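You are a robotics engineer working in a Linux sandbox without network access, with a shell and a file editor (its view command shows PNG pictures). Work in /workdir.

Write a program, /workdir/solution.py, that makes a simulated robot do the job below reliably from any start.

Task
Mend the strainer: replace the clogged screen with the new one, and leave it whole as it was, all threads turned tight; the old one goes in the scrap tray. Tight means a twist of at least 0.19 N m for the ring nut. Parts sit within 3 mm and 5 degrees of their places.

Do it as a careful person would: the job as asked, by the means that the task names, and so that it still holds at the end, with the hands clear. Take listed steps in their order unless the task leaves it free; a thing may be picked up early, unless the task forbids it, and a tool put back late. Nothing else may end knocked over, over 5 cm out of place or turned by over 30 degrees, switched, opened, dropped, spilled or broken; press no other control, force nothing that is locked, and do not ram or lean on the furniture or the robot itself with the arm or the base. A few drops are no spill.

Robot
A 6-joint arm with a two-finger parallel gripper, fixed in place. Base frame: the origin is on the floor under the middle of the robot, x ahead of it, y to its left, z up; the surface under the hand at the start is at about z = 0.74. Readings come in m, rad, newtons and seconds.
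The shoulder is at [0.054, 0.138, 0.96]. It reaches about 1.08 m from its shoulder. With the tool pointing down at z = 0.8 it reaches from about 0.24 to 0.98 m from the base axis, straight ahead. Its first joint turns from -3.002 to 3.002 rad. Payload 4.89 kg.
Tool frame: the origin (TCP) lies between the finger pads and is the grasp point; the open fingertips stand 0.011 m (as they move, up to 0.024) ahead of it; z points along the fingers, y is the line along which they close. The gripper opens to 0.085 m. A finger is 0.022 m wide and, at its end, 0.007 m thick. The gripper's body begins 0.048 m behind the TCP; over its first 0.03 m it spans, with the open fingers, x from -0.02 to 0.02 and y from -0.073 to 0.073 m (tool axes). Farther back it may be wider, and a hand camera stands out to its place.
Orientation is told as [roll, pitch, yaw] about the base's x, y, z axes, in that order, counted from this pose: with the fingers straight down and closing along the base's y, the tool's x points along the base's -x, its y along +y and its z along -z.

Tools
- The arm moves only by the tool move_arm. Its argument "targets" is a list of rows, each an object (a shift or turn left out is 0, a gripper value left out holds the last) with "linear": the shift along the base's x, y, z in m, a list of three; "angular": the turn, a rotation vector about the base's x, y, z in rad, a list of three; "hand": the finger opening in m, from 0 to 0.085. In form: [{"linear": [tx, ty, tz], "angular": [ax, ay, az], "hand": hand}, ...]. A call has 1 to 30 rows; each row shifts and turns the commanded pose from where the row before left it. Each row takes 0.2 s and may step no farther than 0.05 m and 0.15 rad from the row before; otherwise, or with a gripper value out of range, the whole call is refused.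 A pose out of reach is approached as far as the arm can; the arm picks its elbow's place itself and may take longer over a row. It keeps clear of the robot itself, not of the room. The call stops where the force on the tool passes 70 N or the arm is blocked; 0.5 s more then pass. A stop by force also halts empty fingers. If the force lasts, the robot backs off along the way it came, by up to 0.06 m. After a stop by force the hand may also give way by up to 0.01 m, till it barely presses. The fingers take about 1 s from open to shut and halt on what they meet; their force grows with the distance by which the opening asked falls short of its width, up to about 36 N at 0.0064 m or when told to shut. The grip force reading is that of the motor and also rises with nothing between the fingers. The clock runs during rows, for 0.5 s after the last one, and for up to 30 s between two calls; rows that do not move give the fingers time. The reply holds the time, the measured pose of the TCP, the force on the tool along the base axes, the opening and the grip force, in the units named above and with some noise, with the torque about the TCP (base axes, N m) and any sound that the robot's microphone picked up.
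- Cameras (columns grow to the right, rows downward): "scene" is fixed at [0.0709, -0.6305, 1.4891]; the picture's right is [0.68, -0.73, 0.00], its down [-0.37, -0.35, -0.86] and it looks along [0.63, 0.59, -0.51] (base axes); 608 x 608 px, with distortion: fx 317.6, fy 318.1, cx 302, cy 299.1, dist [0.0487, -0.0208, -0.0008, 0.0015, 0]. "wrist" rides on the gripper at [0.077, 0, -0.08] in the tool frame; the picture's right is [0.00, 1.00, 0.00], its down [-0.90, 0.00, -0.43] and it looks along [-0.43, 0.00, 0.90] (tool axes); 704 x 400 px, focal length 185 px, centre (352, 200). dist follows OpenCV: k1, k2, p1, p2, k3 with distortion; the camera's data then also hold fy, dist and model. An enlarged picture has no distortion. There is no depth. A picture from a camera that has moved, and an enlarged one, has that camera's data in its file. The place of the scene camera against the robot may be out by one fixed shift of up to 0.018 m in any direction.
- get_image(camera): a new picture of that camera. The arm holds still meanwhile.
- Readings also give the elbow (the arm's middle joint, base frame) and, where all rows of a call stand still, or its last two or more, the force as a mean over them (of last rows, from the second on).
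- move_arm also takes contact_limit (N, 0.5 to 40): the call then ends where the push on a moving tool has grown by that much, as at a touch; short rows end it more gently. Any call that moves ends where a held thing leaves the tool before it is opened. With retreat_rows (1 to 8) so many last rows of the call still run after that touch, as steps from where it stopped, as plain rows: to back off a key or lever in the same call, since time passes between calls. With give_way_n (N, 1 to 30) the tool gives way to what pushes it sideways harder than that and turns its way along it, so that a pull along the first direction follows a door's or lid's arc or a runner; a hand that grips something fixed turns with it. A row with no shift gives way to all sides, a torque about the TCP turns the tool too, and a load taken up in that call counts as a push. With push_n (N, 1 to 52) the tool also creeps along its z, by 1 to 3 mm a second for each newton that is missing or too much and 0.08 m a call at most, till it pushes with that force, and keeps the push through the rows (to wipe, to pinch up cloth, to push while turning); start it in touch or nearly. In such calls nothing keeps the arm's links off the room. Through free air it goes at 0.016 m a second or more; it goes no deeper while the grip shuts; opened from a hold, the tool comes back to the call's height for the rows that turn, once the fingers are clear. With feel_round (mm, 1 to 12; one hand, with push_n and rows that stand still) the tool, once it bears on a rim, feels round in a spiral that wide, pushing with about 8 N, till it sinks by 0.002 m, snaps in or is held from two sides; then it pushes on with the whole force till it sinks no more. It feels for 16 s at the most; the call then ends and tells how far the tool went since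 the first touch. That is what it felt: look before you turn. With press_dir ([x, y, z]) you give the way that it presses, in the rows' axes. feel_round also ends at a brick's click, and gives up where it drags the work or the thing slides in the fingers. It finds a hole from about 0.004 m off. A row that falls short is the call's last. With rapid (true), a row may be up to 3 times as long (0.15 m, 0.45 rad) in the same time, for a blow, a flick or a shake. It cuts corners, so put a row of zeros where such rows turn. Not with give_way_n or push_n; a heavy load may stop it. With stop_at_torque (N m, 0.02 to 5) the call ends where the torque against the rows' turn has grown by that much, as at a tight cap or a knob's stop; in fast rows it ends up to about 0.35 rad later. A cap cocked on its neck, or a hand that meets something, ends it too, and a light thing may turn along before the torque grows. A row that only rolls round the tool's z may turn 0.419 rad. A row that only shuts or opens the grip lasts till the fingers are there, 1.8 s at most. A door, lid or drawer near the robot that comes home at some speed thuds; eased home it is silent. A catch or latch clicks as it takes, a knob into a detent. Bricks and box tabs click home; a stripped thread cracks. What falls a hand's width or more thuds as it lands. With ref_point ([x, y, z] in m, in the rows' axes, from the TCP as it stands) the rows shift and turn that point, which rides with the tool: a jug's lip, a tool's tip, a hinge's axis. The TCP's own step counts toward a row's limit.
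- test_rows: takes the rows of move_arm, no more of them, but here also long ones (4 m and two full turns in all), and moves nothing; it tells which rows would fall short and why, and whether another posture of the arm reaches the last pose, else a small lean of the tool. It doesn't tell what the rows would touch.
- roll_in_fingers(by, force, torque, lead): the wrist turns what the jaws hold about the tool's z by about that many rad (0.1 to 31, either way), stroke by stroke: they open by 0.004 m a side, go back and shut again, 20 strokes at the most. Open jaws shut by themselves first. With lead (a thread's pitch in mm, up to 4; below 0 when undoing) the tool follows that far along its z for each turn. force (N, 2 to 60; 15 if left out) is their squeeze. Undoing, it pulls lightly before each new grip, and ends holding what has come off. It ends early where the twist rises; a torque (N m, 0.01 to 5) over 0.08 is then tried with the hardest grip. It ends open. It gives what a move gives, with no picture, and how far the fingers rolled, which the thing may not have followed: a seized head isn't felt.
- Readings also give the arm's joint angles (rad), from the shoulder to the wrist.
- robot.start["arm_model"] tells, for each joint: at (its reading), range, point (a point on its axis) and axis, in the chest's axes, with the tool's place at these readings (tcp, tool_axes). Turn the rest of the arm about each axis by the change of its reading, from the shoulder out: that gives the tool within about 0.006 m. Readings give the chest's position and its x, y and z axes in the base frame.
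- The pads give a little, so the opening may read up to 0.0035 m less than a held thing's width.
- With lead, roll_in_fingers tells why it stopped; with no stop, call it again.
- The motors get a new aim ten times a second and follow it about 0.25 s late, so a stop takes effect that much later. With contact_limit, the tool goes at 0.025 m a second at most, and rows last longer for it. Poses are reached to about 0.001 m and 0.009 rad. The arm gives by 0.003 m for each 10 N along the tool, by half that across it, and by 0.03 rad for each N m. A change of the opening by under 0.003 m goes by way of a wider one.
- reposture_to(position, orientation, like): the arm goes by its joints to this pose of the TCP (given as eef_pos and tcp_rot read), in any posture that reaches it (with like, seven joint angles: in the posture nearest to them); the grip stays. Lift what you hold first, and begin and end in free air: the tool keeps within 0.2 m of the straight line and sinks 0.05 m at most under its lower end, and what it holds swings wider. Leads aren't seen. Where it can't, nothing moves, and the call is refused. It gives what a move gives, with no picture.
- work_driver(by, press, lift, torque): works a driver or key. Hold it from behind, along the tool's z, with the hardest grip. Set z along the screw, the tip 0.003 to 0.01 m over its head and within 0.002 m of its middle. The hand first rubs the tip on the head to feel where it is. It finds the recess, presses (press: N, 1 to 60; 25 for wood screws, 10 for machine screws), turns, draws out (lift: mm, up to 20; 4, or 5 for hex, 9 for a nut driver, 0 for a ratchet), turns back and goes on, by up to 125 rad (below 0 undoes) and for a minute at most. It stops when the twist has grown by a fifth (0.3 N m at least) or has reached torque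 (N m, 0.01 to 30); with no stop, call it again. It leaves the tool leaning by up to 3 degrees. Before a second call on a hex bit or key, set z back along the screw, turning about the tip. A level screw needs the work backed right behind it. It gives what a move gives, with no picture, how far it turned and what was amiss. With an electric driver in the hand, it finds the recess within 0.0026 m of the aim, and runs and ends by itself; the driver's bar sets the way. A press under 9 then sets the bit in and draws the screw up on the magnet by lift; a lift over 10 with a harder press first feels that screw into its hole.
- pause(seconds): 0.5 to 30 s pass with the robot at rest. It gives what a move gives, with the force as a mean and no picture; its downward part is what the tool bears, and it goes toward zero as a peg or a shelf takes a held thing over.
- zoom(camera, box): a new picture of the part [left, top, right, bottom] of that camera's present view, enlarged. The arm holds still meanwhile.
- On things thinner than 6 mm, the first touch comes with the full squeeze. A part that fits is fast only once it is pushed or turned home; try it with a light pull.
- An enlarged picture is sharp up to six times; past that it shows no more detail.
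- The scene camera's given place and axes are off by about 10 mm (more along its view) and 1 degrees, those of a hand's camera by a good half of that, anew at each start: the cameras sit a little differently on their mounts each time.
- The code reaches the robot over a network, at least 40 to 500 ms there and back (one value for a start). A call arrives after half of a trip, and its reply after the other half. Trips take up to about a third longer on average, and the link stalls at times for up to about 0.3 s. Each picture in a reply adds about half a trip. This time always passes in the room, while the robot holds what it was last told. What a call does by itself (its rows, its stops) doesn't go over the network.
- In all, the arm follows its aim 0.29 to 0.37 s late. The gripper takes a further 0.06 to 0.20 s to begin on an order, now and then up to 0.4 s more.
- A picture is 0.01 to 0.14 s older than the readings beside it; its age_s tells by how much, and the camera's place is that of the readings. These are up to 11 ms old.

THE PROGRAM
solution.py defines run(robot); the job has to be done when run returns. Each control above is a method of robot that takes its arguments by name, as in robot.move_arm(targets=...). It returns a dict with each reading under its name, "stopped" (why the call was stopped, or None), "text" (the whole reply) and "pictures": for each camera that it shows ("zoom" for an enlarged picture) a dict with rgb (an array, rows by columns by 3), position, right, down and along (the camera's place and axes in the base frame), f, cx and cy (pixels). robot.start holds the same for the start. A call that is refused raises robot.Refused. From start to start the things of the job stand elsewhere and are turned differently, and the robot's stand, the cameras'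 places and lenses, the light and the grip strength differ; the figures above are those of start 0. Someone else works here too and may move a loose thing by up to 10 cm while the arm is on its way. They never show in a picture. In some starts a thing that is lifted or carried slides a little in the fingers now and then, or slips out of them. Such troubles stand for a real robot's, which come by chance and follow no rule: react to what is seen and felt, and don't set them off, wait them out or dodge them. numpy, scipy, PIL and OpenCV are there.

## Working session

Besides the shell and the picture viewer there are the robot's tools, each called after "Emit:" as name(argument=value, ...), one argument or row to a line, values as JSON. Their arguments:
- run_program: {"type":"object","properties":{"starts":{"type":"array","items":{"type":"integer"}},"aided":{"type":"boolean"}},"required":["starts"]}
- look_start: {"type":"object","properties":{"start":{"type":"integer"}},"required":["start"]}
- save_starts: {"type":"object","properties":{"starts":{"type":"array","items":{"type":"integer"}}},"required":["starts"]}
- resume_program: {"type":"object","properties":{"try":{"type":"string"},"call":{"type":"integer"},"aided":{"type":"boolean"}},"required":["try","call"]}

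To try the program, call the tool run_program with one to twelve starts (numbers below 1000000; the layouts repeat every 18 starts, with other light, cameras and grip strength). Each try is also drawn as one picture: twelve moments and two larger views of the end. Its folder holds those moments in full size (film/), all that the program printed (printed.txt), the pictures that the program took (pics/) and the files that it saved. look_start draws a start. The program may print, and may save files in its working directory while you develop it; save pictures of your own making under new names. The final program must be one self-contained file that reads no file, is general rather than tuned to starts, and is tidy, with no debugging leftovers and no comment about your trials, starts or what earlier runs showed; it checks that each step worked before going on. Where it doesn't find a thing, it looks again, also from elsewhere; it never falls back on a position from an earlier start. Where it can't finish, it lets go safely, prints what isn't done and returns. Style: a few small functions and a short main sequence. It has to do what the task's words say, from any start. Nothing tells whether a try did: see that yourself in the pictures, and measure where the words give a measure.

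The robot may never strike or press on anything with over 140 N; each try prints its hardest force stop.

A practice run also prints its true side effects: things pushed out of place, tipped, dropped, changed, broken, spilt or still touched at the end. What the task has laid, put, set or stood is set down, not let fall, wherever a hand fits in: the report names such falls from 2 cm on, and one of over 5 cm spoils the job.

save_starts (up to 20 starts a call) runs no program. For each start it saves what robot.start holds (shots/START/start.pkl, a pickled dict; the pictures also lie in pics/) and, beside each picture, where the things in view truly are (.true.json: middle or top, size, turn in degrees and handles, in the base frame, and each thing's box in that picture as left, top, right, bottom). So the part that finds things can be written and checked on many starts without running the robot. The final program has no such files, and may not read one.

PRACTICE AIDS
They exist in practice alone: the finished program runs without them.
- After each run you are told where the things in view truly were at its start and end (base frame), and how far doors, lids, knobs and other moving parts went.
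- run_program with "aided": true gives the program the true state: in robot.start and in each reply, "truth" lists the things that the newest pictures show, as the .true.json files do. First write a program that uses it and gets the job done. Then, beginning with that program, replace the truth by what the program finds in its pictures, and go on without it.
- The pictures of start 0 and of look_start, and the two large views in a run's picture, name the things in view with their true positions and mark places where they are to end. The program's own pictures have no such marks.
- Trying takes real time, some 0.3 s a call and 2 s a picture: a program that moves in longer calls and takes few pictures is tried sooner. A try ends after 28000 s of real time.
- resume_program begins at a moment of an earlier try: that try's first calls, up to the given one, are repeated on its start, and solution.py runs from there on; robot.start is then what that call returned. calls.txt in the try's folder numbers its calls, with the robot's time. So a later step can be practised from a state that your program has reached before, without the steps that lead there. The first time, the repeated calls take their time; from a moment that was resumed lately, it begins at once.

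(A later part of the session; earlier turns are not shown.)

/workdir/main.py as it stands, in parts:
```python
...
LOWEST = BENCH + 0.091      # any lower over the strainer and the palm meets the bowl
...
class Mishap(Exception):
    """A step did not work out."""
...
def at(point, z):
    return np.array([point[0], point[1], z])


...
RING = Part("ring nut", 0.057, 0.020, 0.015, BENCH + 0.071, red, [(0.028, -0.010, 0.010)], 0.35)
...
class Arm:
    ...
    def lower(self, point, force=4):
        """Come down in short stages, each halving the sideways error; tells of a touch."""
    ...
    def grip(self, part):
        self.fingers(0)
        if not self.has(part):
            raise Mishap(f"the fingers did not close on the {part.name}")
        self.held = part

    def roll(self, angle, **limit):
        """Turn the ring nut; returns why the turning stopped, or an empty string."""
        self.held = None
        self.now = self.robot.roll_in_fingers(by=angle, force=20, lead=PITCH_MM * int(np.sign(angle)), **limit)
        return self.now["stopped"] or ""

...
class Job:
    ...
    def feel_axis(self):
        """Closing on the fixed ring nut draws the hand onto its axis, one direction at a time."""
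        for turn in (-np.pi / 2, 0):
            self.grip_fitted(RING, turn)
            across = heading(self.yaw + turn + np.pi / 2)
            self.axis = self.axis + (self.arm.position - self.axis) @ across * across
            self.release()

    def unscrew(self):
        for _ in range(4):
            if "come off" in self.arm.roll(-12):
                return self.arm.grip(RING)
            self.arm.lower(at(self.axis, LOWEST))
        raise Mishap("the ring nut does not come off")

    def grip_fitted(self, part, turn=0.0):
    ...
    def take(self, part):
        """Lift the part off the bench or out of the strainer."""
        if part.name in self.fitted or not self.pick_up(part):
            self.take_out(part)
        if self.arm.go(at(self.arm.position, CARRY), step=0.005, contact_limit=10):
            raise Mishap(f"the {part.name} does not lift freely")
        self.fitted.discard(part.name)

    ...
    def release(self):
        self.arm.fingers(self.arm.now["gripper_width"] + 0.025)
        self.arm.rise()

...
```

Emit:
run_program(
  starts=[67,68,69,70,71,72,73,74,75,76],
  aided=true,
)

```text
start 67: the program ran to its end; ended at 992 s after 464 calls; force stops 0; side effects: none; picture: runs/049_start67/film.png
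truly, at the start (base frame, m): new screen middle [0.711, 0.459, 0.776], turned -19.0 degrees; strainer bowl middle [0.699, 0.557, 0.844], turned -45.0 degrees; ring nut middle [0.699, 0.557, 0.811], turned -45.0 degrees; clogged screen middle [0.699, 0.557, 0.832], turned -45.0 degrees; scrap tray top [0.904, 0.282, 0.744], turned -45.0 degrees
truly, at the end (base frame, m): new screen middle [0.699, 0.558, 0.832], turned -19.0 degrees; strainer bowl middle [0.699, 0.558, 0.844], turned -45.0 degrees; ring nut middle [0.699, 0.557, 0.811], turned -46.0 degrees; clogged screen middle [0.9, 0.279, 0.78], turned -38.0 degrees; scrap tray top [0.904, 0.282, 0.744], turned -45.0 degrees; leaflet middle [0.876, 0.636, 0.873], turned -46.0 degrees; scrap tray middle [0.904, 0.282, 0.755], turned -45.0 degrees
put the clogged screen in the scrap tray: the clogged screen has left the fingers
The strainer is mended.

start 68: the program ran to its end; ended at 1057 s after 468 calls; force stops 0; side effects: none; picture: runs/049_start68/film.png
truly, at the start (base frame, m): new screen middle [0.368, 0.447, 0.776], turned 2.0 degrees; strainer bowl middle [0.557, 0.487, 0.844], turned -45.0 degrees; ring nut middle [0.557, 0.487, 0.811], turned -45.0 degrees; clogged screen middle [0.557, 0.487, 0.832], turned -45.0 degrees; scrap tray top [0.762, 0.211, 0.744], turned -45.0 degrees; scrap tray middle [0.762, 0.211, 0.755], turned -45.0 degrees
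truly, at the end (base frame, m): new screen middle [0.557, 0.487, 0.832], turned 3.0 degrees; strainer bowl middle [0.557, 0.487, 0.844], turned -45.0 degrees; ring nut middle [0.557, 0.487, 0.811], turned -44.0 degrees; clogged screen middle [0.76, 0.206, 0.78], turned -31.0 degrees; scrap tray top [0.762, 0.211, 0.744], turned -45.0 degrees; scrap tray middle [0.762, 0.211, 0.755], turned -45.0 degrees
put the clogged screen in the scrap tray: the clogged screen has left the fingers
put the clogged screen in the scrap tray: the clogged screen has left the fingers
The strainer is mended.

start 69: the program ran to its end; ended at 1012 s after 492 calls; force stops 0; side effects: none; picture: runs/049_start69/film.png
truly, at the start (base frame, m): new screen middle [0.587, 0.41, 0.776], turned -18.0 degrees; strainer bowl middle [0.699, 0.557, 0.844], turned -45.0 degrees; ring nut middle [0.699, 0.557, 0.811], turned -45.0 degrees; clogged screen middle [0.699, 0.557, 0.832], turned -45.0 degrees; scrap tray top [0.904, 0.281, 0.744], turned -45.0 degrees
truly, at the end (base frame, m): new screen middle [0.699, 0.558, 0.832], turned -22.0 degrees; strainer bowl middle [0.699, 0.557, 0.844], turned -46.0 degrees; ring nut middle [0.699, 0.557, 0.811], turned -46.0 degrees; clogged screen middle [0.901, 0.279, 0.78], turned -44.0 degrees; scrap tray top [0.904, 0.281, 0.744], turned -45.0 degrees; scrap tray middle [0.904, 0.281, 0.755], turned -45.0 degrees
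fit the new screen: the new screen has left the fingers
The strainer is mended.

start 70: the program ran to its end; ended at 1093 s after 487 calls; force stops 0; side effects: none; picture: runs/049_start70/film.png
truly, at the start (base frame, m): new screen middle [0.323, 0.683, 0.776], turned -85.0 degrees; strainer bowl middle [0.557, 0.628, 0.844], turned -45.0 degrees; ring nut middle [0.557, 0.628, 0.811], turned -45.0 degrees; clogged screen middle [0.557, 0.628, 0.832], turned -45.0 degrees; scrap tray top [0.762, 0.352, 0.744], turned -45.0 degrees; scrap tray middle [0.762, 0.352, 0.755], turned -45.0 degrees
truly, at the end (base frame, m): new screen middle [0.557, 0.628, 0.832], turned -86.0 degrees; strainer bowl middle [0.557, 0.628, 0.844], turned -46.0 degrees; ring nut middle [0.557, 0.628, 0.811], turned -46.0 degrees; clogged screen middle [0.76, 0.349, 0.78], turned -44.0 degrees; scrap tray top [0.762, 0.352, 0.744], turned -45.0 degrees; scrap tray middle [0.762, 0.352, 0.755], turned -45.0 degrees
take the bowl off: the bowl has left the fingers
The strainer is mended.

start 71: the program ran to its end; ended at 1378 s after 628 calls; force stops 0; side effects: none; picture: runs/049_start71/film.png
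truly, at the start (base frame, m): new screen middle [0.305, 0.323, 0.776], turned 69.0 degrees; strainer bowl middle [0.557, 0.486, 0.844], turned -45.0 degrees; ring nut middle [0.557, 0.486, 0.811], turned -45.0 degrees; clogged screen middle [0.557, 0.486, 0.832], turned -45.0 degrees; scrap tray top [0.762, 0.211, 0.744], turned -45.0 degrees
truly, at the end (base frame, m): new screen middle [0.558, 0.487, 0.832], turned 69.0 degrees; strainer bowl middle [0.558, 0.486, 0.844], turned -45.0 degrees; ring nut middle [0.557, 0.486, 0.811], turned -98.0 degrees; clogged screen middle [0.761, 0.206, 0.78], turned -45.0 degrees; scrap tray top [0.762, 0.211, 0.744], turned -45.0 degrees; scrap tray middle [0.762, 0.211, 0.755], turned -45.0 degrees
take the ring nut off: the ring nut has left the fingers
take the ring nut off: the ring nut has left the fingers
take the ring nut off: the ring nut has left the fingers
The strainer is mended.

start 72: the program ran to its end; ended at 961 s after 434 calls; force stops 0; side effects: none; picture: runs/049_start72/film.png
truly, at the start (base frame, m): new screen middle [0.456, 0.655, 0.776], turned 133.0 degrees; strainer bowl middle [0.663, 0.522, 0.844], turned -45.0 degrees; ring nut middle [0.663, 0.522, 0.811], turned -45.0 degrees; clogged screen middle [0.663, 0.522, 0.832], turned -45.0 degrees; scrap tray top [0.868, 0.246, 0.744], turned -45.0 degrees
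truly, at the end (base frame, m): new screen middle [0.664, 0.523, 0.832], turned 136.0 degrees; strainer bowl middle [0.663, 0.522, 0.844], turned -45.0 degrees; ring nut middle [0.663, 0.522, 0.811], turned -46.0 degrees; clogged screen middle [0.866, 0.243, 0.78], turned -45.0 degrees; scrap tray top [0.868, 0.246, 0.744], turned -45.0 degrees; scrap tray middle [0.868, 0.246, 0.755], turned -45.0 degrees
The strainer is mended.

start 73: the program ran to its end; ended at 1041 s after 501 calls; force stops 0; side effects: filter screen old was dropped, not set down; picture: runs/049_start73/film.png
truly, at the start (base frame, m): new screen middle [0.523, 0.464, 0.776], turned -163.0 degrees; strainer bowl middle [0.663, 0.522, 0.844], turned -45.0 degrees; ring nut middle [0.663, 0.522, 0.811], turned -45.0 degrees; clogged screen middle [0.663, 0.522, 0.832], turned -45.0 degrees; scrap tray top [0.868, 0.246, 0.744], turned -45.0 degrees
truly, at the end (base frame, m): new screen middle [0.663, 0.522, 0.832], turned -163.0 degrees; strainer bowl middle [0.52, 0.408, 0.761], turned -95.0 degrees; ring nut middle [0.597, 0.363, 0.75], turned -45.0 degrees; clogged screen middle [0.872, 0.248, 0.756], turned 47.0 degrees; scrap tray top [0.869, 0.246, 0.744], turned -45.0 degrees; leaflet middle [0.906, 0.663, 0.873], turned -52.0 degrees; scrap tray middle [0.869, 0.246, 0.755], turned -45.0 degrees
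put the clogged screen in the scrap tray: the clogged screen has left the fingers
fit the bowl: the bowl has left the fingers
fit the bowl: the fingers did not close on the bowl
fit the bowl: the fingers did not close on the bowl
fit the bowl: the fingers did not close on the bowl
fit the bowl: the fingers did not close on the bowl
fit the bowl: the fingers did not close on the bowl
Not done: fit the bowl; screw the ring nut on; tighten the ring nut; draw the hand back

start 74: the program ran to its end; ended at 965 s after 256 calls; force stops 0; side effects: none; picture: runs/049_start74/film.png
truly, at the start (base frame, m): new screen middle [0.306, 0.692, 0.776], turned 136.0 degrees; strainer bowl middle [0.628, 0.628, 0.844], turned -45.0 degrees; ring nut middle [0.628, 0.628, 0.811], turned -45.0 degrees; clogged screen middle [0.628, 0.628, 0.832], turned -45.0 degrees; scrap tray top [0.833, 0.352, 0.744], turned -45.0 degrees
truly, at the end (base frame, m): new screen middle [0.306, 0.692, 0.776], turned 136.0 degrees; strainer bowl middle [0.629, 0.629, 0.844], turned -44.0 degrees; ring nut middle [0.628, 0.628, 0.82], turned 81.0 degrees; clogged screen middle [0.628, 0.628, 0.832], turned -45.0 degrees; scrap tray top [0.833, 0.352, 0.744], turned -45.0 degrees; leaflet middle [0.823, 0.766, 0.873], turned -55.0 degrees; scrap tray middle [0.833, 0.352, 0.755], turned -45.0 degrees
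take the ring nut off: the ring nut has left the fingers
take the ring nut off: the ring nut does not come off
take the ring nut off: the ring nut does not come off
take the ring nut off: the ring nut does not come off
take the ring nut off: the ring nut does not come off
take the ring nut off: the ring nut does not come off
Not done: take the ring nut off; take the bowl off; put the clogged screen in the scrap tray; fit the new screen; fit the bowl; screw the ring nut on; tighten the ring nut; draw the hand back

start 75: the program ran to its end; ended at 912 s after 459 calls; force stops 0; side effects: none; picture: runs/049_start75/film.png
truly, at the start (base frame, m): new screen middle [0.327, 0.75, 0.776], turned 33.0 degrees; strainer bowl middle [0.593, 0.663, 0.844], turned -45.0 degrees; ring nut middle [0.593, 0.663, 0.811], turned -45.0 degrees; clogged screen middle [0.593, 0.663, 0.832], turned -45.0 degrees; scrap tray top [0.798, 0.387, 0.744], turned -45.0 degrees
truly, at the end (base frame, m): new screen middle [0.327, 0.75, 0.776], turned 33.0 degrees; strainer bowl middle [0.338, 0.551, 0.761], turned -139.0 degrees; ring nut middle [0.515, 0.526, 0.75], turned -74.0 degrees; clogged screen middle [0.592, 0.664, 0.832], turned -45.0 degrees; scrap tray top [0.798, 0.387, 0.744], turned -45.0 degrees; leaflet middle [0.861, 0.747, 0.873], turned -53.0 degrees; scrap tray middle [0.798, 0.387, 0.755], turned -45.0 degrees
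take the ring nut off: the ring nut has left the fingers
take the ring nut off: the ring nut has left the fingers
take the bowl off: the bowl has left the fingers
take the bowl off: the fingers did not close on the bowl
take the bowl off: the fingers did not close on the bowl
take the bowl off: the fingers did not close on the bowl
take the bowl off: the fingers did not close on the bowl
take the bowl off: the fingers did not close on the bowl
Not done: take the bowl off; put the clogged screen in the scrap tray; fit the new screen; fit the bowl; screw the ring nut on; tighten the ring nut; draw the hand back

start 76: the program ran to its end; ended at 1006 s after 507 calls; force stops 0; side effects: none; picture: runs/049_start76/film.png
truly, at the start (base frame, m): new screen middle [0.399, 0.459, 0.776], turned -89.0 degrees; strainer bowl middle [0.451, 0.593, 0.844], turned -45.0 degrees; ring nut middle [0.451, 0.593, 0.811], turned -45.0 degrees; clogged screen middle [0.451, 0.593, 0.832], turned -45.0 degrees; scrap tray top [0.656, 0.317, 0.744], turned -45.0 degrees; scrap tray middle [0.656, 0.317, 0.755], turned -45.0 degrees
truly, at the end (base frame, m): new screen middle [0.611, 0.596, 0.752], turned 143.0 degrees; strainer bowl middle [0.383, 0.34, 0.772], turned -45.0 degrees; ring nut middle [0.284, 0.454, 0.75], turned -45.0 degrees; clogged screen middle [0.655, 0.313, 0.78], turned -41.0 degrees; scrap tray top [0.656, 0.317, 0.744], turned -45.0 degrees; leaflet middle [0.519, 0.818, 0.873], turned -31.0 degrees; scrap tray middle [0.656, 0.317, 0.755], turned -45.0 degrees
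take the ring nut off: the ring nut has left the fingers
fit the new screen: the new screen has left the fingers
fit the new screen: the fingers did not close on the new screen
fit the new screen: the fingers did not close on the new screen
fit the new screen: the fingers did not close on the new screen
fit the new screen: the fingers did not close on the new screen
fit the new screen: the fingers did not close on the new screen
Not done: fit the new screen; fit the bowl; screw the ring nut on; tighten the ring nut; draw the hand back
```

```bash
cd /workdir; cp main_v3.py solution.py; for d in runs/049_start*; do echo $d; grep -h "DROP\|has left" $d/log.txt | cut -c1-150; done
```

```text
runs/049_start67
!! DROP clogged screen at [0.698, 0.557, 0.891] axis dist 0.001 -> ([0.699, 0.557, 0.832], 0)
runs/049_start68
!! DROP clogged screen at [0.557, 0.487, 0.925] axis dist 0.000 -> ([0.557, 0.486, 0.832], 0)
!! DROP clogged screen at [0.761, 0.208, 0.907] axis dist 0.346 -> ([0.76, 0.206, 0.78], 0)
!! 203 set_down the clogged screen has left the fingers
runs/049_start69
!! DROP new screen at [0.587, 0.408, 0.875] axis dist 0.186 -> ([0.587, 0.409, 0.776], 0)
!! 222 insert the new screen has left the fingers
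runs/049_start70
!! DROP bowl at [0.544, 0.622, 0.96] axis dist 0.014 -> ([0.555, 0.628, 0.844], 0)
!! 135 set_down the bowl has left the fingers
runs/049_start71
!! DROP ring nut at [0.557, 0.487, 0.867] axis dist 0.001 -> ([0.557, 0.486, 0.82], 0)
!! DROP ring nut at [0.478, 0.348, 0.95] axis dist 0.160 -> ([0.475, 0.332, 0.75], 0)
!! 147 set_down the ring nut has left the fingers
!! DROP ring nut at [0.474, 0.331, 0.941] axis dist 0.176 -> ([0.471, 0.329, 0.75], 0)
!! 195 set_down the ring nut has left the fingers
runs/049_start72
runs/049_start73
!! DROP clogged screen at [0.841, 0.279, 0.96] axis dist 0.300 -> ([0.872, 0.248, 0.756], 90)
!! 176 set_down the clogged screen has left the fingers
!! DROP bowl at [0.526, 0.412, 0.959] axis dist 0.176 -> ([0.52, 0.408, 0.761], 94)
!! 270 insert the bowl has left the fingers
runs/049_start74
!! DROP ring nut at [0.629, 0.629, 0.866] axis dist 0.001 -> ([0.628, 0.628, 0.82], 0)
runs/049_start75
!! DROP ring nut at [0.513, 0.524, 0.878] axis dist 0.160 -> ([0.514, 0.524, 0.75], 0)
!! 122 set_down the ring nut has left the fingers
!! DROP ring nut at [0.513, 0.523, 0.821] axis dist 0.161 -> ([0.516, 0.524, 0.75], 0)
!! DROP bowl at [0.378, 0.525, 0.848] axis dist 0.256 -> ([0.338, 0.551, 0.761], 94)
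!! 237 set_down the bowl has left the fingers
runs/049_start76
!! DROP ring nut at [0.281, 0.453, 0.934] axis dist 0.220 -> ([0.283, 0.455, 0.75], 0)
!! 105 set_down the ring nut has left the fingers
!! DROP new screen at [0.451, 0.593, 0.893] axis dist 0.001 -> ([0.611, 0.596, 0.752], 90)
!! 272 touch_down the new screen has left the fingers
!! 272 insert the new screen has left the fingers
```

```bash
cd /workdir; python3 - <<'EOF'
s=open('main.py').read()
def rep(a,b):
    global s
    assert s.count(a)==1,(s.count(a),a)
    s=s.replace(a,b)
rep('''        for _ in range(4):
            if "come off" in self.arm.roll(-12):
                return self.arm.grip(RING)
            self.arm.lower(at(self.axis, LOWEST))
        raise Mishap("the ring nut does not come off")
''','''        """Undo the ring nut and keep hold of it; the lift that follows shows whether it is free."""
        for _ in range(3):
            if "come off" in self.arm.roll(-12):
                break
            self.arm.lower(at(self.axis, LOWEST))
        self.arm.grip(RING)
''')
rep('''            raise Mishap(f"the {part.name} does not lift freely")
''','''            self.release()
            raise Mishap(f"the {part.name} does not lift freely")
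''')
open('main.py','w').write(s)
EOF
cp main.py main_v4.py; cp main.py solution.py
```

```text
(no output)
```

Emit:
run_program(
  starts=[200,201,202,203,204,205,206,207,208,209,210,211],
)

```text
start 200: the program ran to its end; ended at 1083 s after 446 calls; force stops 0; side effects: none; picture: runs/050_start200/film.png
truly, at the start (base frame, m): new screen middle [0.306, 0.692, 0.776], turned 136.0 degrees; strainer bowl middle [0.628, 0.628, 0.844], turned -45.0 degrees; ring nut middle [0.628, 0.628, 0.811], turned -45.0 degrees; clogged screen middle [0.628, 0.628, 0.832], turned -45.0 degrees; scrap tray top [0.833, 0.352, 0.744], turned -45.0 degrees
truly, at the end (base frame, m): new screen middle [0.628, 0.628, 0.832], turned 137.0 degrees; strainer bowl middle [0.628, 0.628, 0.844], turned -45.0 degrees; ring nut middle [0.628, 0.628, 0.811], turned -50.0 degrees; clogged screen middle [0.831, 0.348, 0.78], turned -44.0 degrees; scrap tray top [0.833, 0.352, 0.744], turned -45.0 degrees; scrap tray middle [0.833, 0.352, 0.755], turned -45.0 degrees
The strainer is mended.

start 201: the program ran to its end; ended at 1033 s after 459 calls; force stops 0; side effects: none; picture: runs/050_start201/film.png
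truly, at the start (base frame, m): new screen middle [0.327, 0.75, 0.776], turned 33.0 degrees; strainer bowl middle [0.593, 0.663, 0.844], turned -45.0 degrees; ring nut middle [0.593, 0.663, 0.811], turned -45.0 degrees; clogged screen middle [0.593, 0.663, 0.832], turned -45.0 degrees; scrap tray top [0.798, 0.387, 0.744], turned -45.0 degrees
truly, at the end (base frame, m): new screen middle [0.593, 0.664, 0.832], turned 34.0 degrees; strainer bowl middle [0.593, 0.663, 0.844], turned -46.0 degrees; ring nut middle [0.593, 0.663, 0.811], turned -47.0 degrees; clogged screen middle [0.797, 0.385, 0.78], turned -45.0 degrees; scrap tray top [0.798, 0.387, 0.744], turned -45.0 degrees; scrap tray middle [0.798, 0.387, 0.755], turned -45.0 degrees
The strainer is mended.

start 202: the program ran to its end; ended at 982 s after 427 calls; force stops 0; side effects: none; picture: runs/050_start202/film.png
truly, at the start (base frame, m): new screen middle [0.399, 0.459, 0.776], turned -89.0 degrees; strainer bowl middle [0.451, 0.593, 0.844], turned -45.0 degrees; ring nut middle [0.451, 0.593, 0.811], turned -45.0 degrees; clogged screen middle [0.451, 0.593, 0.832], turned -45.0 degrees; scrap tray top [0.656, 0.317, 0.744], turned -45.0 degrees; scrap tray middle [0.656, 0.317, 0.755], turned -45.0 degrees
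truly, at the end (base frame, m): new screen middle [0.451, 0.593, 0.832], turned -89.0 degrees; strainer bowl middle [0.451, 0.593, 0.844], turned -46.0 degrees; ring nut middle [0.451, 0.593, 0.811], turned -45.0 degrees; clogged screen middle [0.654, 0.313, 0.78], turned -45.0 degrees; scrap tray top [0.656, 0.317, 0.744], turned -45.0 degrees; scrap tray middle [0.656, 0.317, 0.755], turned -45.0 degrees
The strainer is mended.

start 203: the program ran to its end; ended at 1078 s after 477 calls; force stops 0; side effects: none; picture: runs/050_start203/film.png
truly, at the start (base frame, m): new screen middle [0.525, 0.646, 0.776], turned -80.0 degrees; strainer bowl middle [0.628, 0.628, 0.844], turned -45.0 degrees; ring nut middle [0.628, 0.628, 0.811], turned -45.0 degrees; clogged screen middle [0.628, 0.628, 0.832], turned -45.0 degrees; scrap tray top [0.833, 0.352, 0.744], turned -45.0 degrees
truly, at the end (base frame, m): new screen middle [0.628, 0.628, 0.832], turned -80.0 degrees; strainer bowl middle [0.628, 0.627, 0.844], turned -45.0 degrees; ring nut middle [0.628, 0.628, 0.811], turned -47.0 degrees; clogged screen middle [0.83, 0.349, 0.78], turned -45.0 degrees; scrap tray top [0.833, 0.352, 0.744], turned -45.0 degrees; scrap tray middle [0.833, 0.352, 0.755], turned -45.0 degrees
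The strainer is mended.

start 204: the program ran to its end; ended at 970 s after 448 calls; force stops 0; side effects: none; picture: runs/050_start204/film.png
truly, at the start (base frame, m): new screen middle [0.555, 0.683, 0.776], turned 163.0 degrees; strainer bowl middle [0.522, 0.593, 0.844], turned -45.0 degrees; ring nut middle [0.522, 0.593, 0.811], turned -45.0 degrees; clogged screen middle [0.522, 0.593, 0.832], turned -45.0 degrees; scrap tray top [0.727, 0.317, 0.744], turned -45.0 degrees
truly, at the end (base frame, m): new screen middle [0.523, 0.593, 0.832], turned 163.0 degrees; strainer bowl middle [0.521, 0.593, 0.844], turned -45.0 degrees; ring nut middle [0.522, 0.593, 0.811], turned -45.0 degrees; clogged screen middle [0.726, 0.314, 0.78], turned -45.0 degrees; scrap tray top [0.727, 0.317, 0.744], turned -45.0 degrees; scrap tray middle [0.727, 0.317, 0.755], turned -45.0 degrees
The strainer is mended.

start 205: the program ran to its end; ended at 995 s after 420 calls; force stops 0; side effects: none; picture: runs/050_start205/film.png
truly, at the start (base frame, m): new screen middle [0.328, 0.677, 0.776], turned 161.0 degrees; strainer bowl middle [0.557, 0.557, 0.844], turned -45.0 degrees; ring nut middle [0.557, 0.557, 0.811], turned -45.0 degrees; clogged screen middle [0.557, 0.557, 0.832], turned -45.0 degrees; scrap tray top [0.762, 0.281, 0.744], turned -45.0 degrees
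truly, at the end (base frame, m): new screen middle [0.558, 0.558, 0.832], turned 161.0 degrees; strainer bowl middle [0.557, 0.557, 0.844], turned -45.0 degrees; ring nut middle [0.557, 0.557, 0.811], turned -44.0 degrees; clogged screen middle [0.76, 0.277, 0.78], turned -45.0 degrees; scrap tray top [0.762, 0.281, 0.744], turned -45.0 degrees; scrap tray middle [0.762, 0.281, 0.755], turned -45.0 degrees
The strainer is mended.

start 206: the program ran to its end; ended at 953 s after 439 calls; force stops 0; side effects: none; picture: runs/050_start206/film.png
truly, at the start (base frame, m): new screen middle [0.577, 0.386, 0.776], turned -136.0 degrees; strainer bowl middle [0.699, 0.557, 0.844], turned -45.0 degrees; ring nut middle [0.699, 0.557, 0.811], turned -45.0 degrees; clogged screen middle [0.699, 0.557, 0.832], turned -45.0 degrees; scrap tray top [0.904, 0.282, 0.744], turned -45.0 degrees
truly, at the end (base frame, m): new screen middle [0.698, 0.557, 0.832], turned -135.0 degrees; strainer bowl middle [0.698, 0.557, 0.844], turned -45.0 degrees; ring nut middle [0.699, 0.557, 0.811], turned -43.0 degrees; clogged screen middle [0.903, 0.279, 0.78], turned -45.0 degrees; scrap tray top [0.904, 0.282, 0.744], turned -45.0 degrees; scrap tray middle [0.904, 0.282, 0.755], turned -45.0 degrees
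The strainer is mended.

start 207: the program ran to its end; ended at 1003 s after 435 calls; force stops 0; side effects: none; picture: runs/050_start207/film.png
truly, at the start (base frame, m): new screen middle [0.503, 0.649, 0.776], turned -26.0 degrees; strainer bowl middle [0.557, 0.699, 0.844], turned -45.0 degrees; ring nut middle [0.557, 0.699, 0.811], turned -45.0 degrees; clogged screen middle [0.557, 0.699, 0.832], turned -45.0 degrees; scrap tray top [0.762, 0.423, 0.744], turned -45.0 degrees
truly, at the end (base frame, m): new screen middle [0.558, 0.699, 0.832], turned -25.0 degrees; strainer bowl middle [0.557, 0.699, 0.844], turned -45.0 degrees; ring nut middle [0.557, 0.699, 0.811], turned -100.0 degrees; clogged screen middle [0.76, 0.422, 0.78], turned -44.0 degrees; scrap tray top [0.762, 0.423, 0.744], turned -45.0 degrees; scrap tray middle [0.762, 0.423, 0.755], turned -45.0 degrees
The strainer is mended.

start 208: the program ran to its end; ended at 947 s after 428 calls; force stops 0; side effects: none; picture: runs/050_start208/film.png
truly, at the start (base frame, m): new screen middle [0.396, 0.519, 0.776], turned 46.0 degrees; strainer bowl middle [0.557, 0.557, 0.844], turned -45.0 degrees; ring nut middle [0.557, 0.557, 0.811], turned -45.0 degrees; clogged screen middle [0.557, 0.557, 0.832], turned -45.0 degrees; scrap tray top [0.762, 0.282, 0.744], turned -45.0 degrees
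truly, at the end (base frame, m): new screen middle [0.557, 0.557, 0.832], turned 44.0 degrees; strainer bowl middle [0.557, 0.557, 0.844], turned -45.0 degrees; ring nut middle [0.557, 0.557, 0.811], turned -43.0 degrees; clogged screen middle [0.76, 0.279, 0.78], turned -44.0 degrees; scrap tray top [0.762, 0.282, 0.744], turned -45.0 degrees; scrap tray middle [0.762, 0.282, 0.755], turned -45.0 degrees; leaflet middle [0.59, 0.77, 0.873], turned -40.0 degrees
The strainer is mended.

start 209: the program ran to its end; ended at 1027 s after 455 calls; force stops 0; side effects: none; picture: runs/050_start209/film.png
truly, at the start (base frame, m): new screen middle [0.735, 0.668, 0.776], turned 178.0 degrees; strainer bowl middle [0.663, 0.593, 0.844], turned -45.0 degrees; ring nut middle [0.663, 0.593, 0.811], turned -45.0 degrees; clogged screen middle [0.663, 0.593, 0.832], turned -45.0 degrees
truly, at the end (base frame, m): new screen middle [0.663, 0.593, 0.832], turned 178.0 degrees; strainer bowl middle [0.663, 0.593, 0.844], turned -44.0 degrees; ring nut middle [0.663, 0.593, 0.811], turned -45.0 degrees; clogged screen middle [0.867, 0.313, 0.78], turned -45.0 degrees; scrap tray top [0.868, 0.317, 0.744], turned -45.0 degrees; scrap tray middle [0.868, 0.317, 0.755], turned -45.0 degrees
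The strainer is mended.

start 210: the program ran to its end; ended at 1099 s after 441 calls; force stops 0; side effects: none; picture: runs/050_start210/film.png
truly, at the start (base frame, m): new screen middle [0.955, 0.145, 0.776], turned -153.0 degrees; strainer bowl middle [0.888, 0.1, 0.844], turned -90.0 degrees; ring nut middle [0.888, 0.1, 0.811], turned -90.0 degrees; clogged screen middle [0.888, 0.1, 0.832], turned -90.0 degrees; scrap tray top [0.838, -0.24, 0.744], turned -90.0 degrees
truly, at the end (base frame, m): new screen middle [0.889, 0.1, 0.832], turned -153.0 degrees; strainer bowl middle [0.888, 0.1, 0.844], turned -90.0 degrees; ring nut middle [0.888, 0.1, 0.811], turned -91.0 degrees; clogged screen middle [0.834, -0.242, 0.78], turned -89.0 degrees; scrap tray top [0.838, -0.24, 0.744], turned -90.0 degrees; scrap tray middle [0.838, -0.24, 0.755], turned -90.0 degrees
The strainer is mended.

start 211: the program ran to its end; ended at 997 s after 440 calls; force stops 0; side effects: none; picture: runs/050_start211/film.png
truly, at the start (base frame, m): new screen middle [0.711, 0.459, 0.776], turned -19.0 degrees; strainer bowl middle [0.699, 0.557, 0.844], turned -45.0 degrees; ring nut middle [0.699, 0.557, 0.811], turned -45.0 degrees; clogged screen middle [0.699, 0.557, 0.832], turned -45.0 degrees; scrap tray top [0.904, 0.281, 0.744], turned -45.0 degrees
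truly, at the end (base frame, m): new screen middle [0.699, 0.558, 0.832], turned -19.0 degrees; strainer bowl middle [0.698, 0.557, 0.844], turned -45.0 degrees; ring nut middle [0.699, 0.557, 0.811], turned -46.0 degrees; clogged screen middle [0.904, 0.278, 0.78], turned -45.0 degrees; scrap tray top [0.904, 0.281, 0.744], turned -45.0 degrees; leaflet middle [0.876, 0.636, 0.873], turned -46.0 degrees; scrap tray middle [0.904, 0.281, 0.755], turned -45.0 degrees
The strainer is mended.
```

Emit:
run_program(
  starts=[914,5271,18340,40913,77778,123463,250004,333335,480012,612349,777770,999999],
)

```text
start 914: the program ran to its end; ended at 1185 s after 430 calls; force stops 0; side effects: none; picture: runs/051_start914/film.png
truly, at the start (base frame, m): new screen middle [0.368, 0.447, 0.776], turned 2.0 degrees; strainer bowl middle [0.557, 0.487, 0.844], turned -45.0 degrees; ring nut middle [0.557, 0.487, 0.811], turned -45.0 degrees; clogged screen middle [0.557, 0.487, 0.832], turned -45.0 degrees; scrap tray top [0.762, 0.211, 0.744], turned -45.0 degrees; scrap tray middle [0.762, 0.211, 0.755], turned -45.0 degrees
truly, at the end (base frame, m): new screen middle [0.557, 0.487, 0.832], turned 2.0 degrees; strainer bowl middle [0.557, 0.487, 0.844], turned -45.0 degrees; ring nut middle [0.557, 0.487, 0.811], turned -48.0 degrees; clogged screen middle [0.762, 0.209, 0.78], turned -42.0 degrees; scrap tray top [0.762, 0.211, 0.744], turned -45.0 degrees; scrap tray middle [0.762, 0.211, 0.755], turned -45.0 degrees
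The strainer is mended.

start 5271: the program ran to its end; ended at 1046 s after 476 calls; force stops 0; side effects: none; picture: runs/051_start5271/film.png
truly, at the start (base frame, m): new screen middle [0.587, 0.41, 0.776], turned -18.0 degrees; strainer bowl middle [0.699, 0.557, 0.844], turned -45.0 degrees; ring nut middle [0.699, 0.557, 0.811], turned -45.0 degrees; clogged screen middle [0.699, 0.557, 0.832], turned -45.0 degrees; scrap tray top [0.904, 0.281, 0.744], turned -45.0 degrees
truly, at the end (base frame, m): new screen middle [0.699, 0.557, 0.832], turned -18.0 degrees; strainer bowl middle [0.699, 0.558, 0.844], turned -45.0 degrees; ring nut middle [0.699, 0.557, 0.811], turned -45.0 degrees; clogged screen middle [0.902, 0.28, 0.78], turned -44.0 degrees; scrap tray top [0.904, 0.281, 0.744], turned -45.0 degrees; scrap tray middle [0.904, 0.281, 0.755], turned -45.0 degrees
The strainer is mended.

start 18340: the program ran to its end; ended at 953 s after 428 calls; force stops 0; side effects: none; picture: runs/051_start18340/film.png
truly, at the start (base frame, m): new screen middle [0.324, 0.683, 0.776], turned -85.0 degrees; strainer bowl middle [0.557, 0.628, 0.844], turned -45.0 degrees; ring nut middle [0.557, 0.628, 0.811], turned -45.0 degrees; clogged screen middle [0.557, 0.628, 0.832], turned -45.0 degrees; scrap tray top [0.762, 0.352, 0.744], turned -45.0 degrees
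truly, at the end (base frame, m): new screen middle [0.558, 0.628, 0.832], turned -85.0 degrees; strainer bowl middle [0.557, 0.628, 0.844], turned -45.0 degrees; ring nut middle [0.557, 0.628, 0.811], turned -46.0 degrees; clogged screen middle [0.761, 0.349, 0.78], turned -45.0 degrees; scrap tray top [0.762, 0.352, 0.744], turned -45.0 degrees; scrap tray middle [0.762, 0.352, 0.755], turned -45.0 degrees
The strainer is mended.

start 40913: the program ran to its end; ended at 940 s after 412 calls; force stops 0; side effects: none; picture: runs/051_start40913/film.png
truly, at the start (base frame, m): new screen middle [0.305, 0.323, 0.776], turned 69.0 degrees; strainer bowl middle [0.557, 0.487, 0.844], turned -45.0 degrees; ring nut middle [0.557, 0.487, 0.811], turned -45.0 degrees; clogged screen middle [0.557, 0.487, 0.832], turned -45.0 degrees; scrap tray top [0.762, 0.211, 0.744], turned -45.0 degrees; scrap tray middle [0.762, 0.211, 0.755], turned -45.0 degrees
truly, at the end (base frame, m): new screen middle [0.558, 0.487, 0.832], turned 70.0 degrees; strainer bowl middle [0.558, 0.486, 0.844], turned -45.0 degrees; ring nut middle [0.557, 0.487, 0.811], turned -46.0 degrees; clogged screen middle [0.762, 0.207, 0.78], turned -42.0 degrees; scrap tray top [0.762, 0.211, 0.744], turned -45.0 degrees; scrap tray middle [0.762, 0.211, 0.755], turned -45.0 degrees
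The strainer is mended.

start 77778: the program ran to its end; ended at 996 s after 422 calls; force stops 0; side effects: none; picture: runs/051_start77778/film.png
truly, at the start (base frame, m): new screen middle [0.456, 0.656, 0.776], turned 133.0 degrees; strainer bowl middle [0.663, 0.522, 0.844], turned -45.0 degrees; ring nut middle [0.663, 0.522, 0.811], turned -45.0 degrees; clogged screen middle [0.663, 0.522, 0.832], turned -45.0 degrees; scrap tray top [0.868, 0.246, 0.744], turned -45.0 degrees
truly, at the end (base frame, m): new screen middle [0.664, 0.523, 0.832], turned 134.0 degrees; strainer bowl middle [0.663, 0.522, 0.844], turned -44.0 degrees; ring nut middle [0.663, 0.522, 0.811], turned -43.0 degrees; clogged screen middle [0.865, 0.243, 0.78], turned -45.0 degrees; scrap tray top [0.868, 0.246, 0.744], turned -45.0 degrees; scrap tray middle [0.868, 0.246, 0.755], turned -45.0 degrees
The strainer is mended.

start 123463: the program ran to its end; ended at 998 s after 430 calls; force stops 0; side effects: none; picture: runs/051_start123463/film.png
truly, at the start (base frame, m): new screen middle [0.523, 0.464, 0.776], turned -163.0 degrees; strainer bowl middle [0.663, 0.522, 0.844], turned -45.0 degrees; ring nut middle [0.663, 0.522, 0.811], turned -45.0 degrees; clogged screen middle [0.663, 0.522, 0.832], turned -45.0 degrees; scrap tray top [0.868, 0.246, 0.744], turned -45.0 degrees
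truly, at the end (base frame, m): new screen middle [0.664, 0.522, 0.832], turned -163.0 degrees; strainer bowl middle [0.663, 0.522, 0.844], turned -45.0 degrees; ring nut middle [0.663, 0.522, 0.811], turned -46.0 degrees; clogged screen middle [0.867, 0.243, 0.78], turned -45.0 degrees; scrap tray top [0.868, 0.246, 0.744], turned -45.0 degrees; scrap tray middle [0.868, 0.246, 0.755], turned -45.0 degrees
The strainer is mended.

start 250004: the program ran to its end; ended at 1092 s after 448 calls; force stops 0; side effects: none; picture: runs/051_start250004/film.png
truly, at the start (base frame, m): new screen middle [0.306, 0.692, 0.776], turned 136.0 degrees; strainer bowl middle [0.628, 0.628, 0.844], turned -45.0 degrees; ring nut middle [0.628, 0.628, 0.811], turned -45.0 degrees; clogged screen middle [0.628, 0.628, 0.832], turned -45.0 degrees; scrap tray top [0.833, 0.352, 0.744], turned -45.0 degrees
truly, at the end (base frame, m): new screen middle [0.628, 0.628, 0.832], turned 138.0 degrees; strainer bowl middle [0.629, 0.628, 0.844], turned -45.0 degrees; ring nut middle [0.628, 0.628, 0.811], turned -73.0 degrees; clogged screen middle [0.831, 0.348, 0.78], turned -45.0 degrees; scrap tray top [0.833, 0.352, 0.744], turned -45.0 degrees; scrap tray middle [0.833, 0.352, 0.755], turned -45.0 degrees
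The strainer is mended.

start 333335: the program ran to its end; ended at 1000 s after 431 calls; force stops 0; side effects: none; picture: runs/051_start333335/film.png
truly, at the start (base frame, m): new screen middle [0.735, 0.668, 0.776], turned 178.0 degrees; strainer bowl middle [0.663, 0.593, 0.844], turned -45.0 degrees; ring nut middle [0.663, 0.593, 0.811], turned -45.0 degrees; clogged screen middle [0.663, 0.593, 0.832], turned -45.0 degrees; scrap tray top [0.868, 0.317, 0.744], turned -45.0 degrees
truly, at the end (base frame, m): new screen middle [0.663, 0.592, 0.832], turned 178.0 degrees; strainer bowl middle [0.663, 0.593, 0.844], turned -45.0 degrees; ring nut middle [0.663, 0.593, 0.811], turned -42.0 degrees; clogged screen middle [0.867, 0.314, 0.78], turned -45.0 degrees; scrap tray top [0.868, 0.317, 0.744], turned -45.0 degrees; scrap tray middle [0.868, 0.317, 0.755], turned -45.0 degrees
The strainer is mended.

start 480012: the program ran to its end; ended at 1166 s after 441 calls; force stops 0; side effects: none; picture: runs/051_start480012/film.png
truly, at the start (base frame, m): new screen middle [0.555, 0.683, 0.776], turned 163.0 degrees; strainer bowl middle [0.522, 0.593, 0.844], turned -45.0 degrees; ring nut middle [0.522, 0.593, 0.811], turned -45.0 degrees; clogged screen middle [0.522, 0.593, 0.832], turned -45.0 degrees; scrap tray top [0.727, 0.317, 0.744], turned -45.0 degrees; scrap tray middle [0.727, 0.317, 0.755], turned -45.0 degrees
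truly, at the end (base frame, m): new screen middle [0.522, 0.593, 0.832], turned 163.0 degrees; strainer bowl middle [0.522, 0.593, 0.844], turned -45.0 degrees; ring nut middle [0.522, 0.593, 0.811], turned -42.0 degrees; clogged screen middle [0.726, 0.315, 0.78], turned -43.0 degrees; scrap tray top [0.727, 0.317, 0.744], turned -45.0 degrees; scrap tray middle [0.727, 0.317, 0.755], turned -45.0 degrees
The strainer is mended.

start 612349: the program ran to its end; ended at 1025 s after 422 calls; force stops 0; side effects: none; picture: runs/051_start612349/film.png
truly, at the start (base frame, m): new screen middle [0.328, 0.677, 0.776], turned 162.0 degrees; strainer bowl middle [0.557, 0.557, 0.844], turned -45.0 degrees; ring nut middle [0.557, 0.557, 0.811], turned -45.0 degrees; clogged screen middle [0.557, 0.557, 0.832], turned -45.0 degrees; scrap tray top [0.762, 0.282, 0.744], turned -45.0 degrees
truly, at the end (base frame, m): new screen middle [0.557, 0.558, 0.832], turned 161.0 degrees; strainer bowl middle [0.557, 0.557, 0.844], turned -45.0 degrees; ring nut middle [0.557, 0.557, 0.811], turned -45.0 degrees; clogged screen middle [0.762, 0.277, 0.78], turned -42.0 degrees; scrap tray top [0.762, 0.282, 0.744], turned -45.0 degrees; scrap tray middle [0.762, 0.282, 0.755], turned -45.0 degrees
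The strainer is mended.

start 777770: the program ran to its end; ended at 1045 s after 434 calls; force stops 0; side effects: none; picture: runs/051_start777770/film.png
truly, at the start (base frame, m): new screen middle [0.577, 0.386, 0.776], turned -136.0 degrees; strainer bowl middle [0.699, 0.557, 0.844], turned -45.0 degrees; ring nut middle [0.699, 0.557, 0.811], turned -45.0 degrees; clogged screen middle [0.699, 0.557, 0.832], turned -45.0 degrees; scrap tray top [0.904, 0.282, 0.744], turned -45.0 degrees
truly, at the end (base frame, m): new screen middle [0.699, 0.558, 0.832], turned -135.0 degrees; strainer bowl middle [0.698, 0.556, 0.844], turned -44.0 degrees; ring nut middle [0.699, 0.557, 0.811], turned -98.0 degrees; clogged screen middle [0.902, 0.277, 0.78], turned -45.0 degrees; scrap tray top [0.904, 0.282, 0.744], turned -45.0 degrees; scrap tray middle [0.904, 0.282, 0.755], turned -45.0 degrees
The strainer is mended.

start 999999: the program ran to its end; ended at 1018 s after 442 calls; force stops 0; side effects: none; picture: runs/051_start999999/film.png
truly, at the start (base frame, m): new screen middle [0.503, 0.649, 0.776], turned -26.0 degrees; strainer bowl middle [0.557, 0.699, 0.844], turned -45.0 degrees; ring nut middle [0.557, 0.699, 0.811], turned -45.0 degrees; clogged screen middle [0.557, 0.699, 0.832], turned -45.0 degrees; scrap tray top [0.762, 0.423, 0.744], turned -45.0 degrees; scrap tray middle [0.762, 0.423, 0.755], turned -45.0 degrees
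truly, at the end (base frame, m): new screen middle [0.558, 0.699, 0.832], turned -25.0 degrees; strainer bowl middle [0.557, 0.699, 0.844], turned -46.0 degrees; ring nut middle [0.557, 0.699, 0.811], turned -45.0 degrees; clogged screen middle [0.76, 0.42, 0.78], turned -45.0 degrees; scrap tray top [0.762, 0.423, 0.744], turned -45.0 degrees; scrap tray middle [0.762, 0.423, 0.755], turned -45.0 degrees
The strainer is mended.
```

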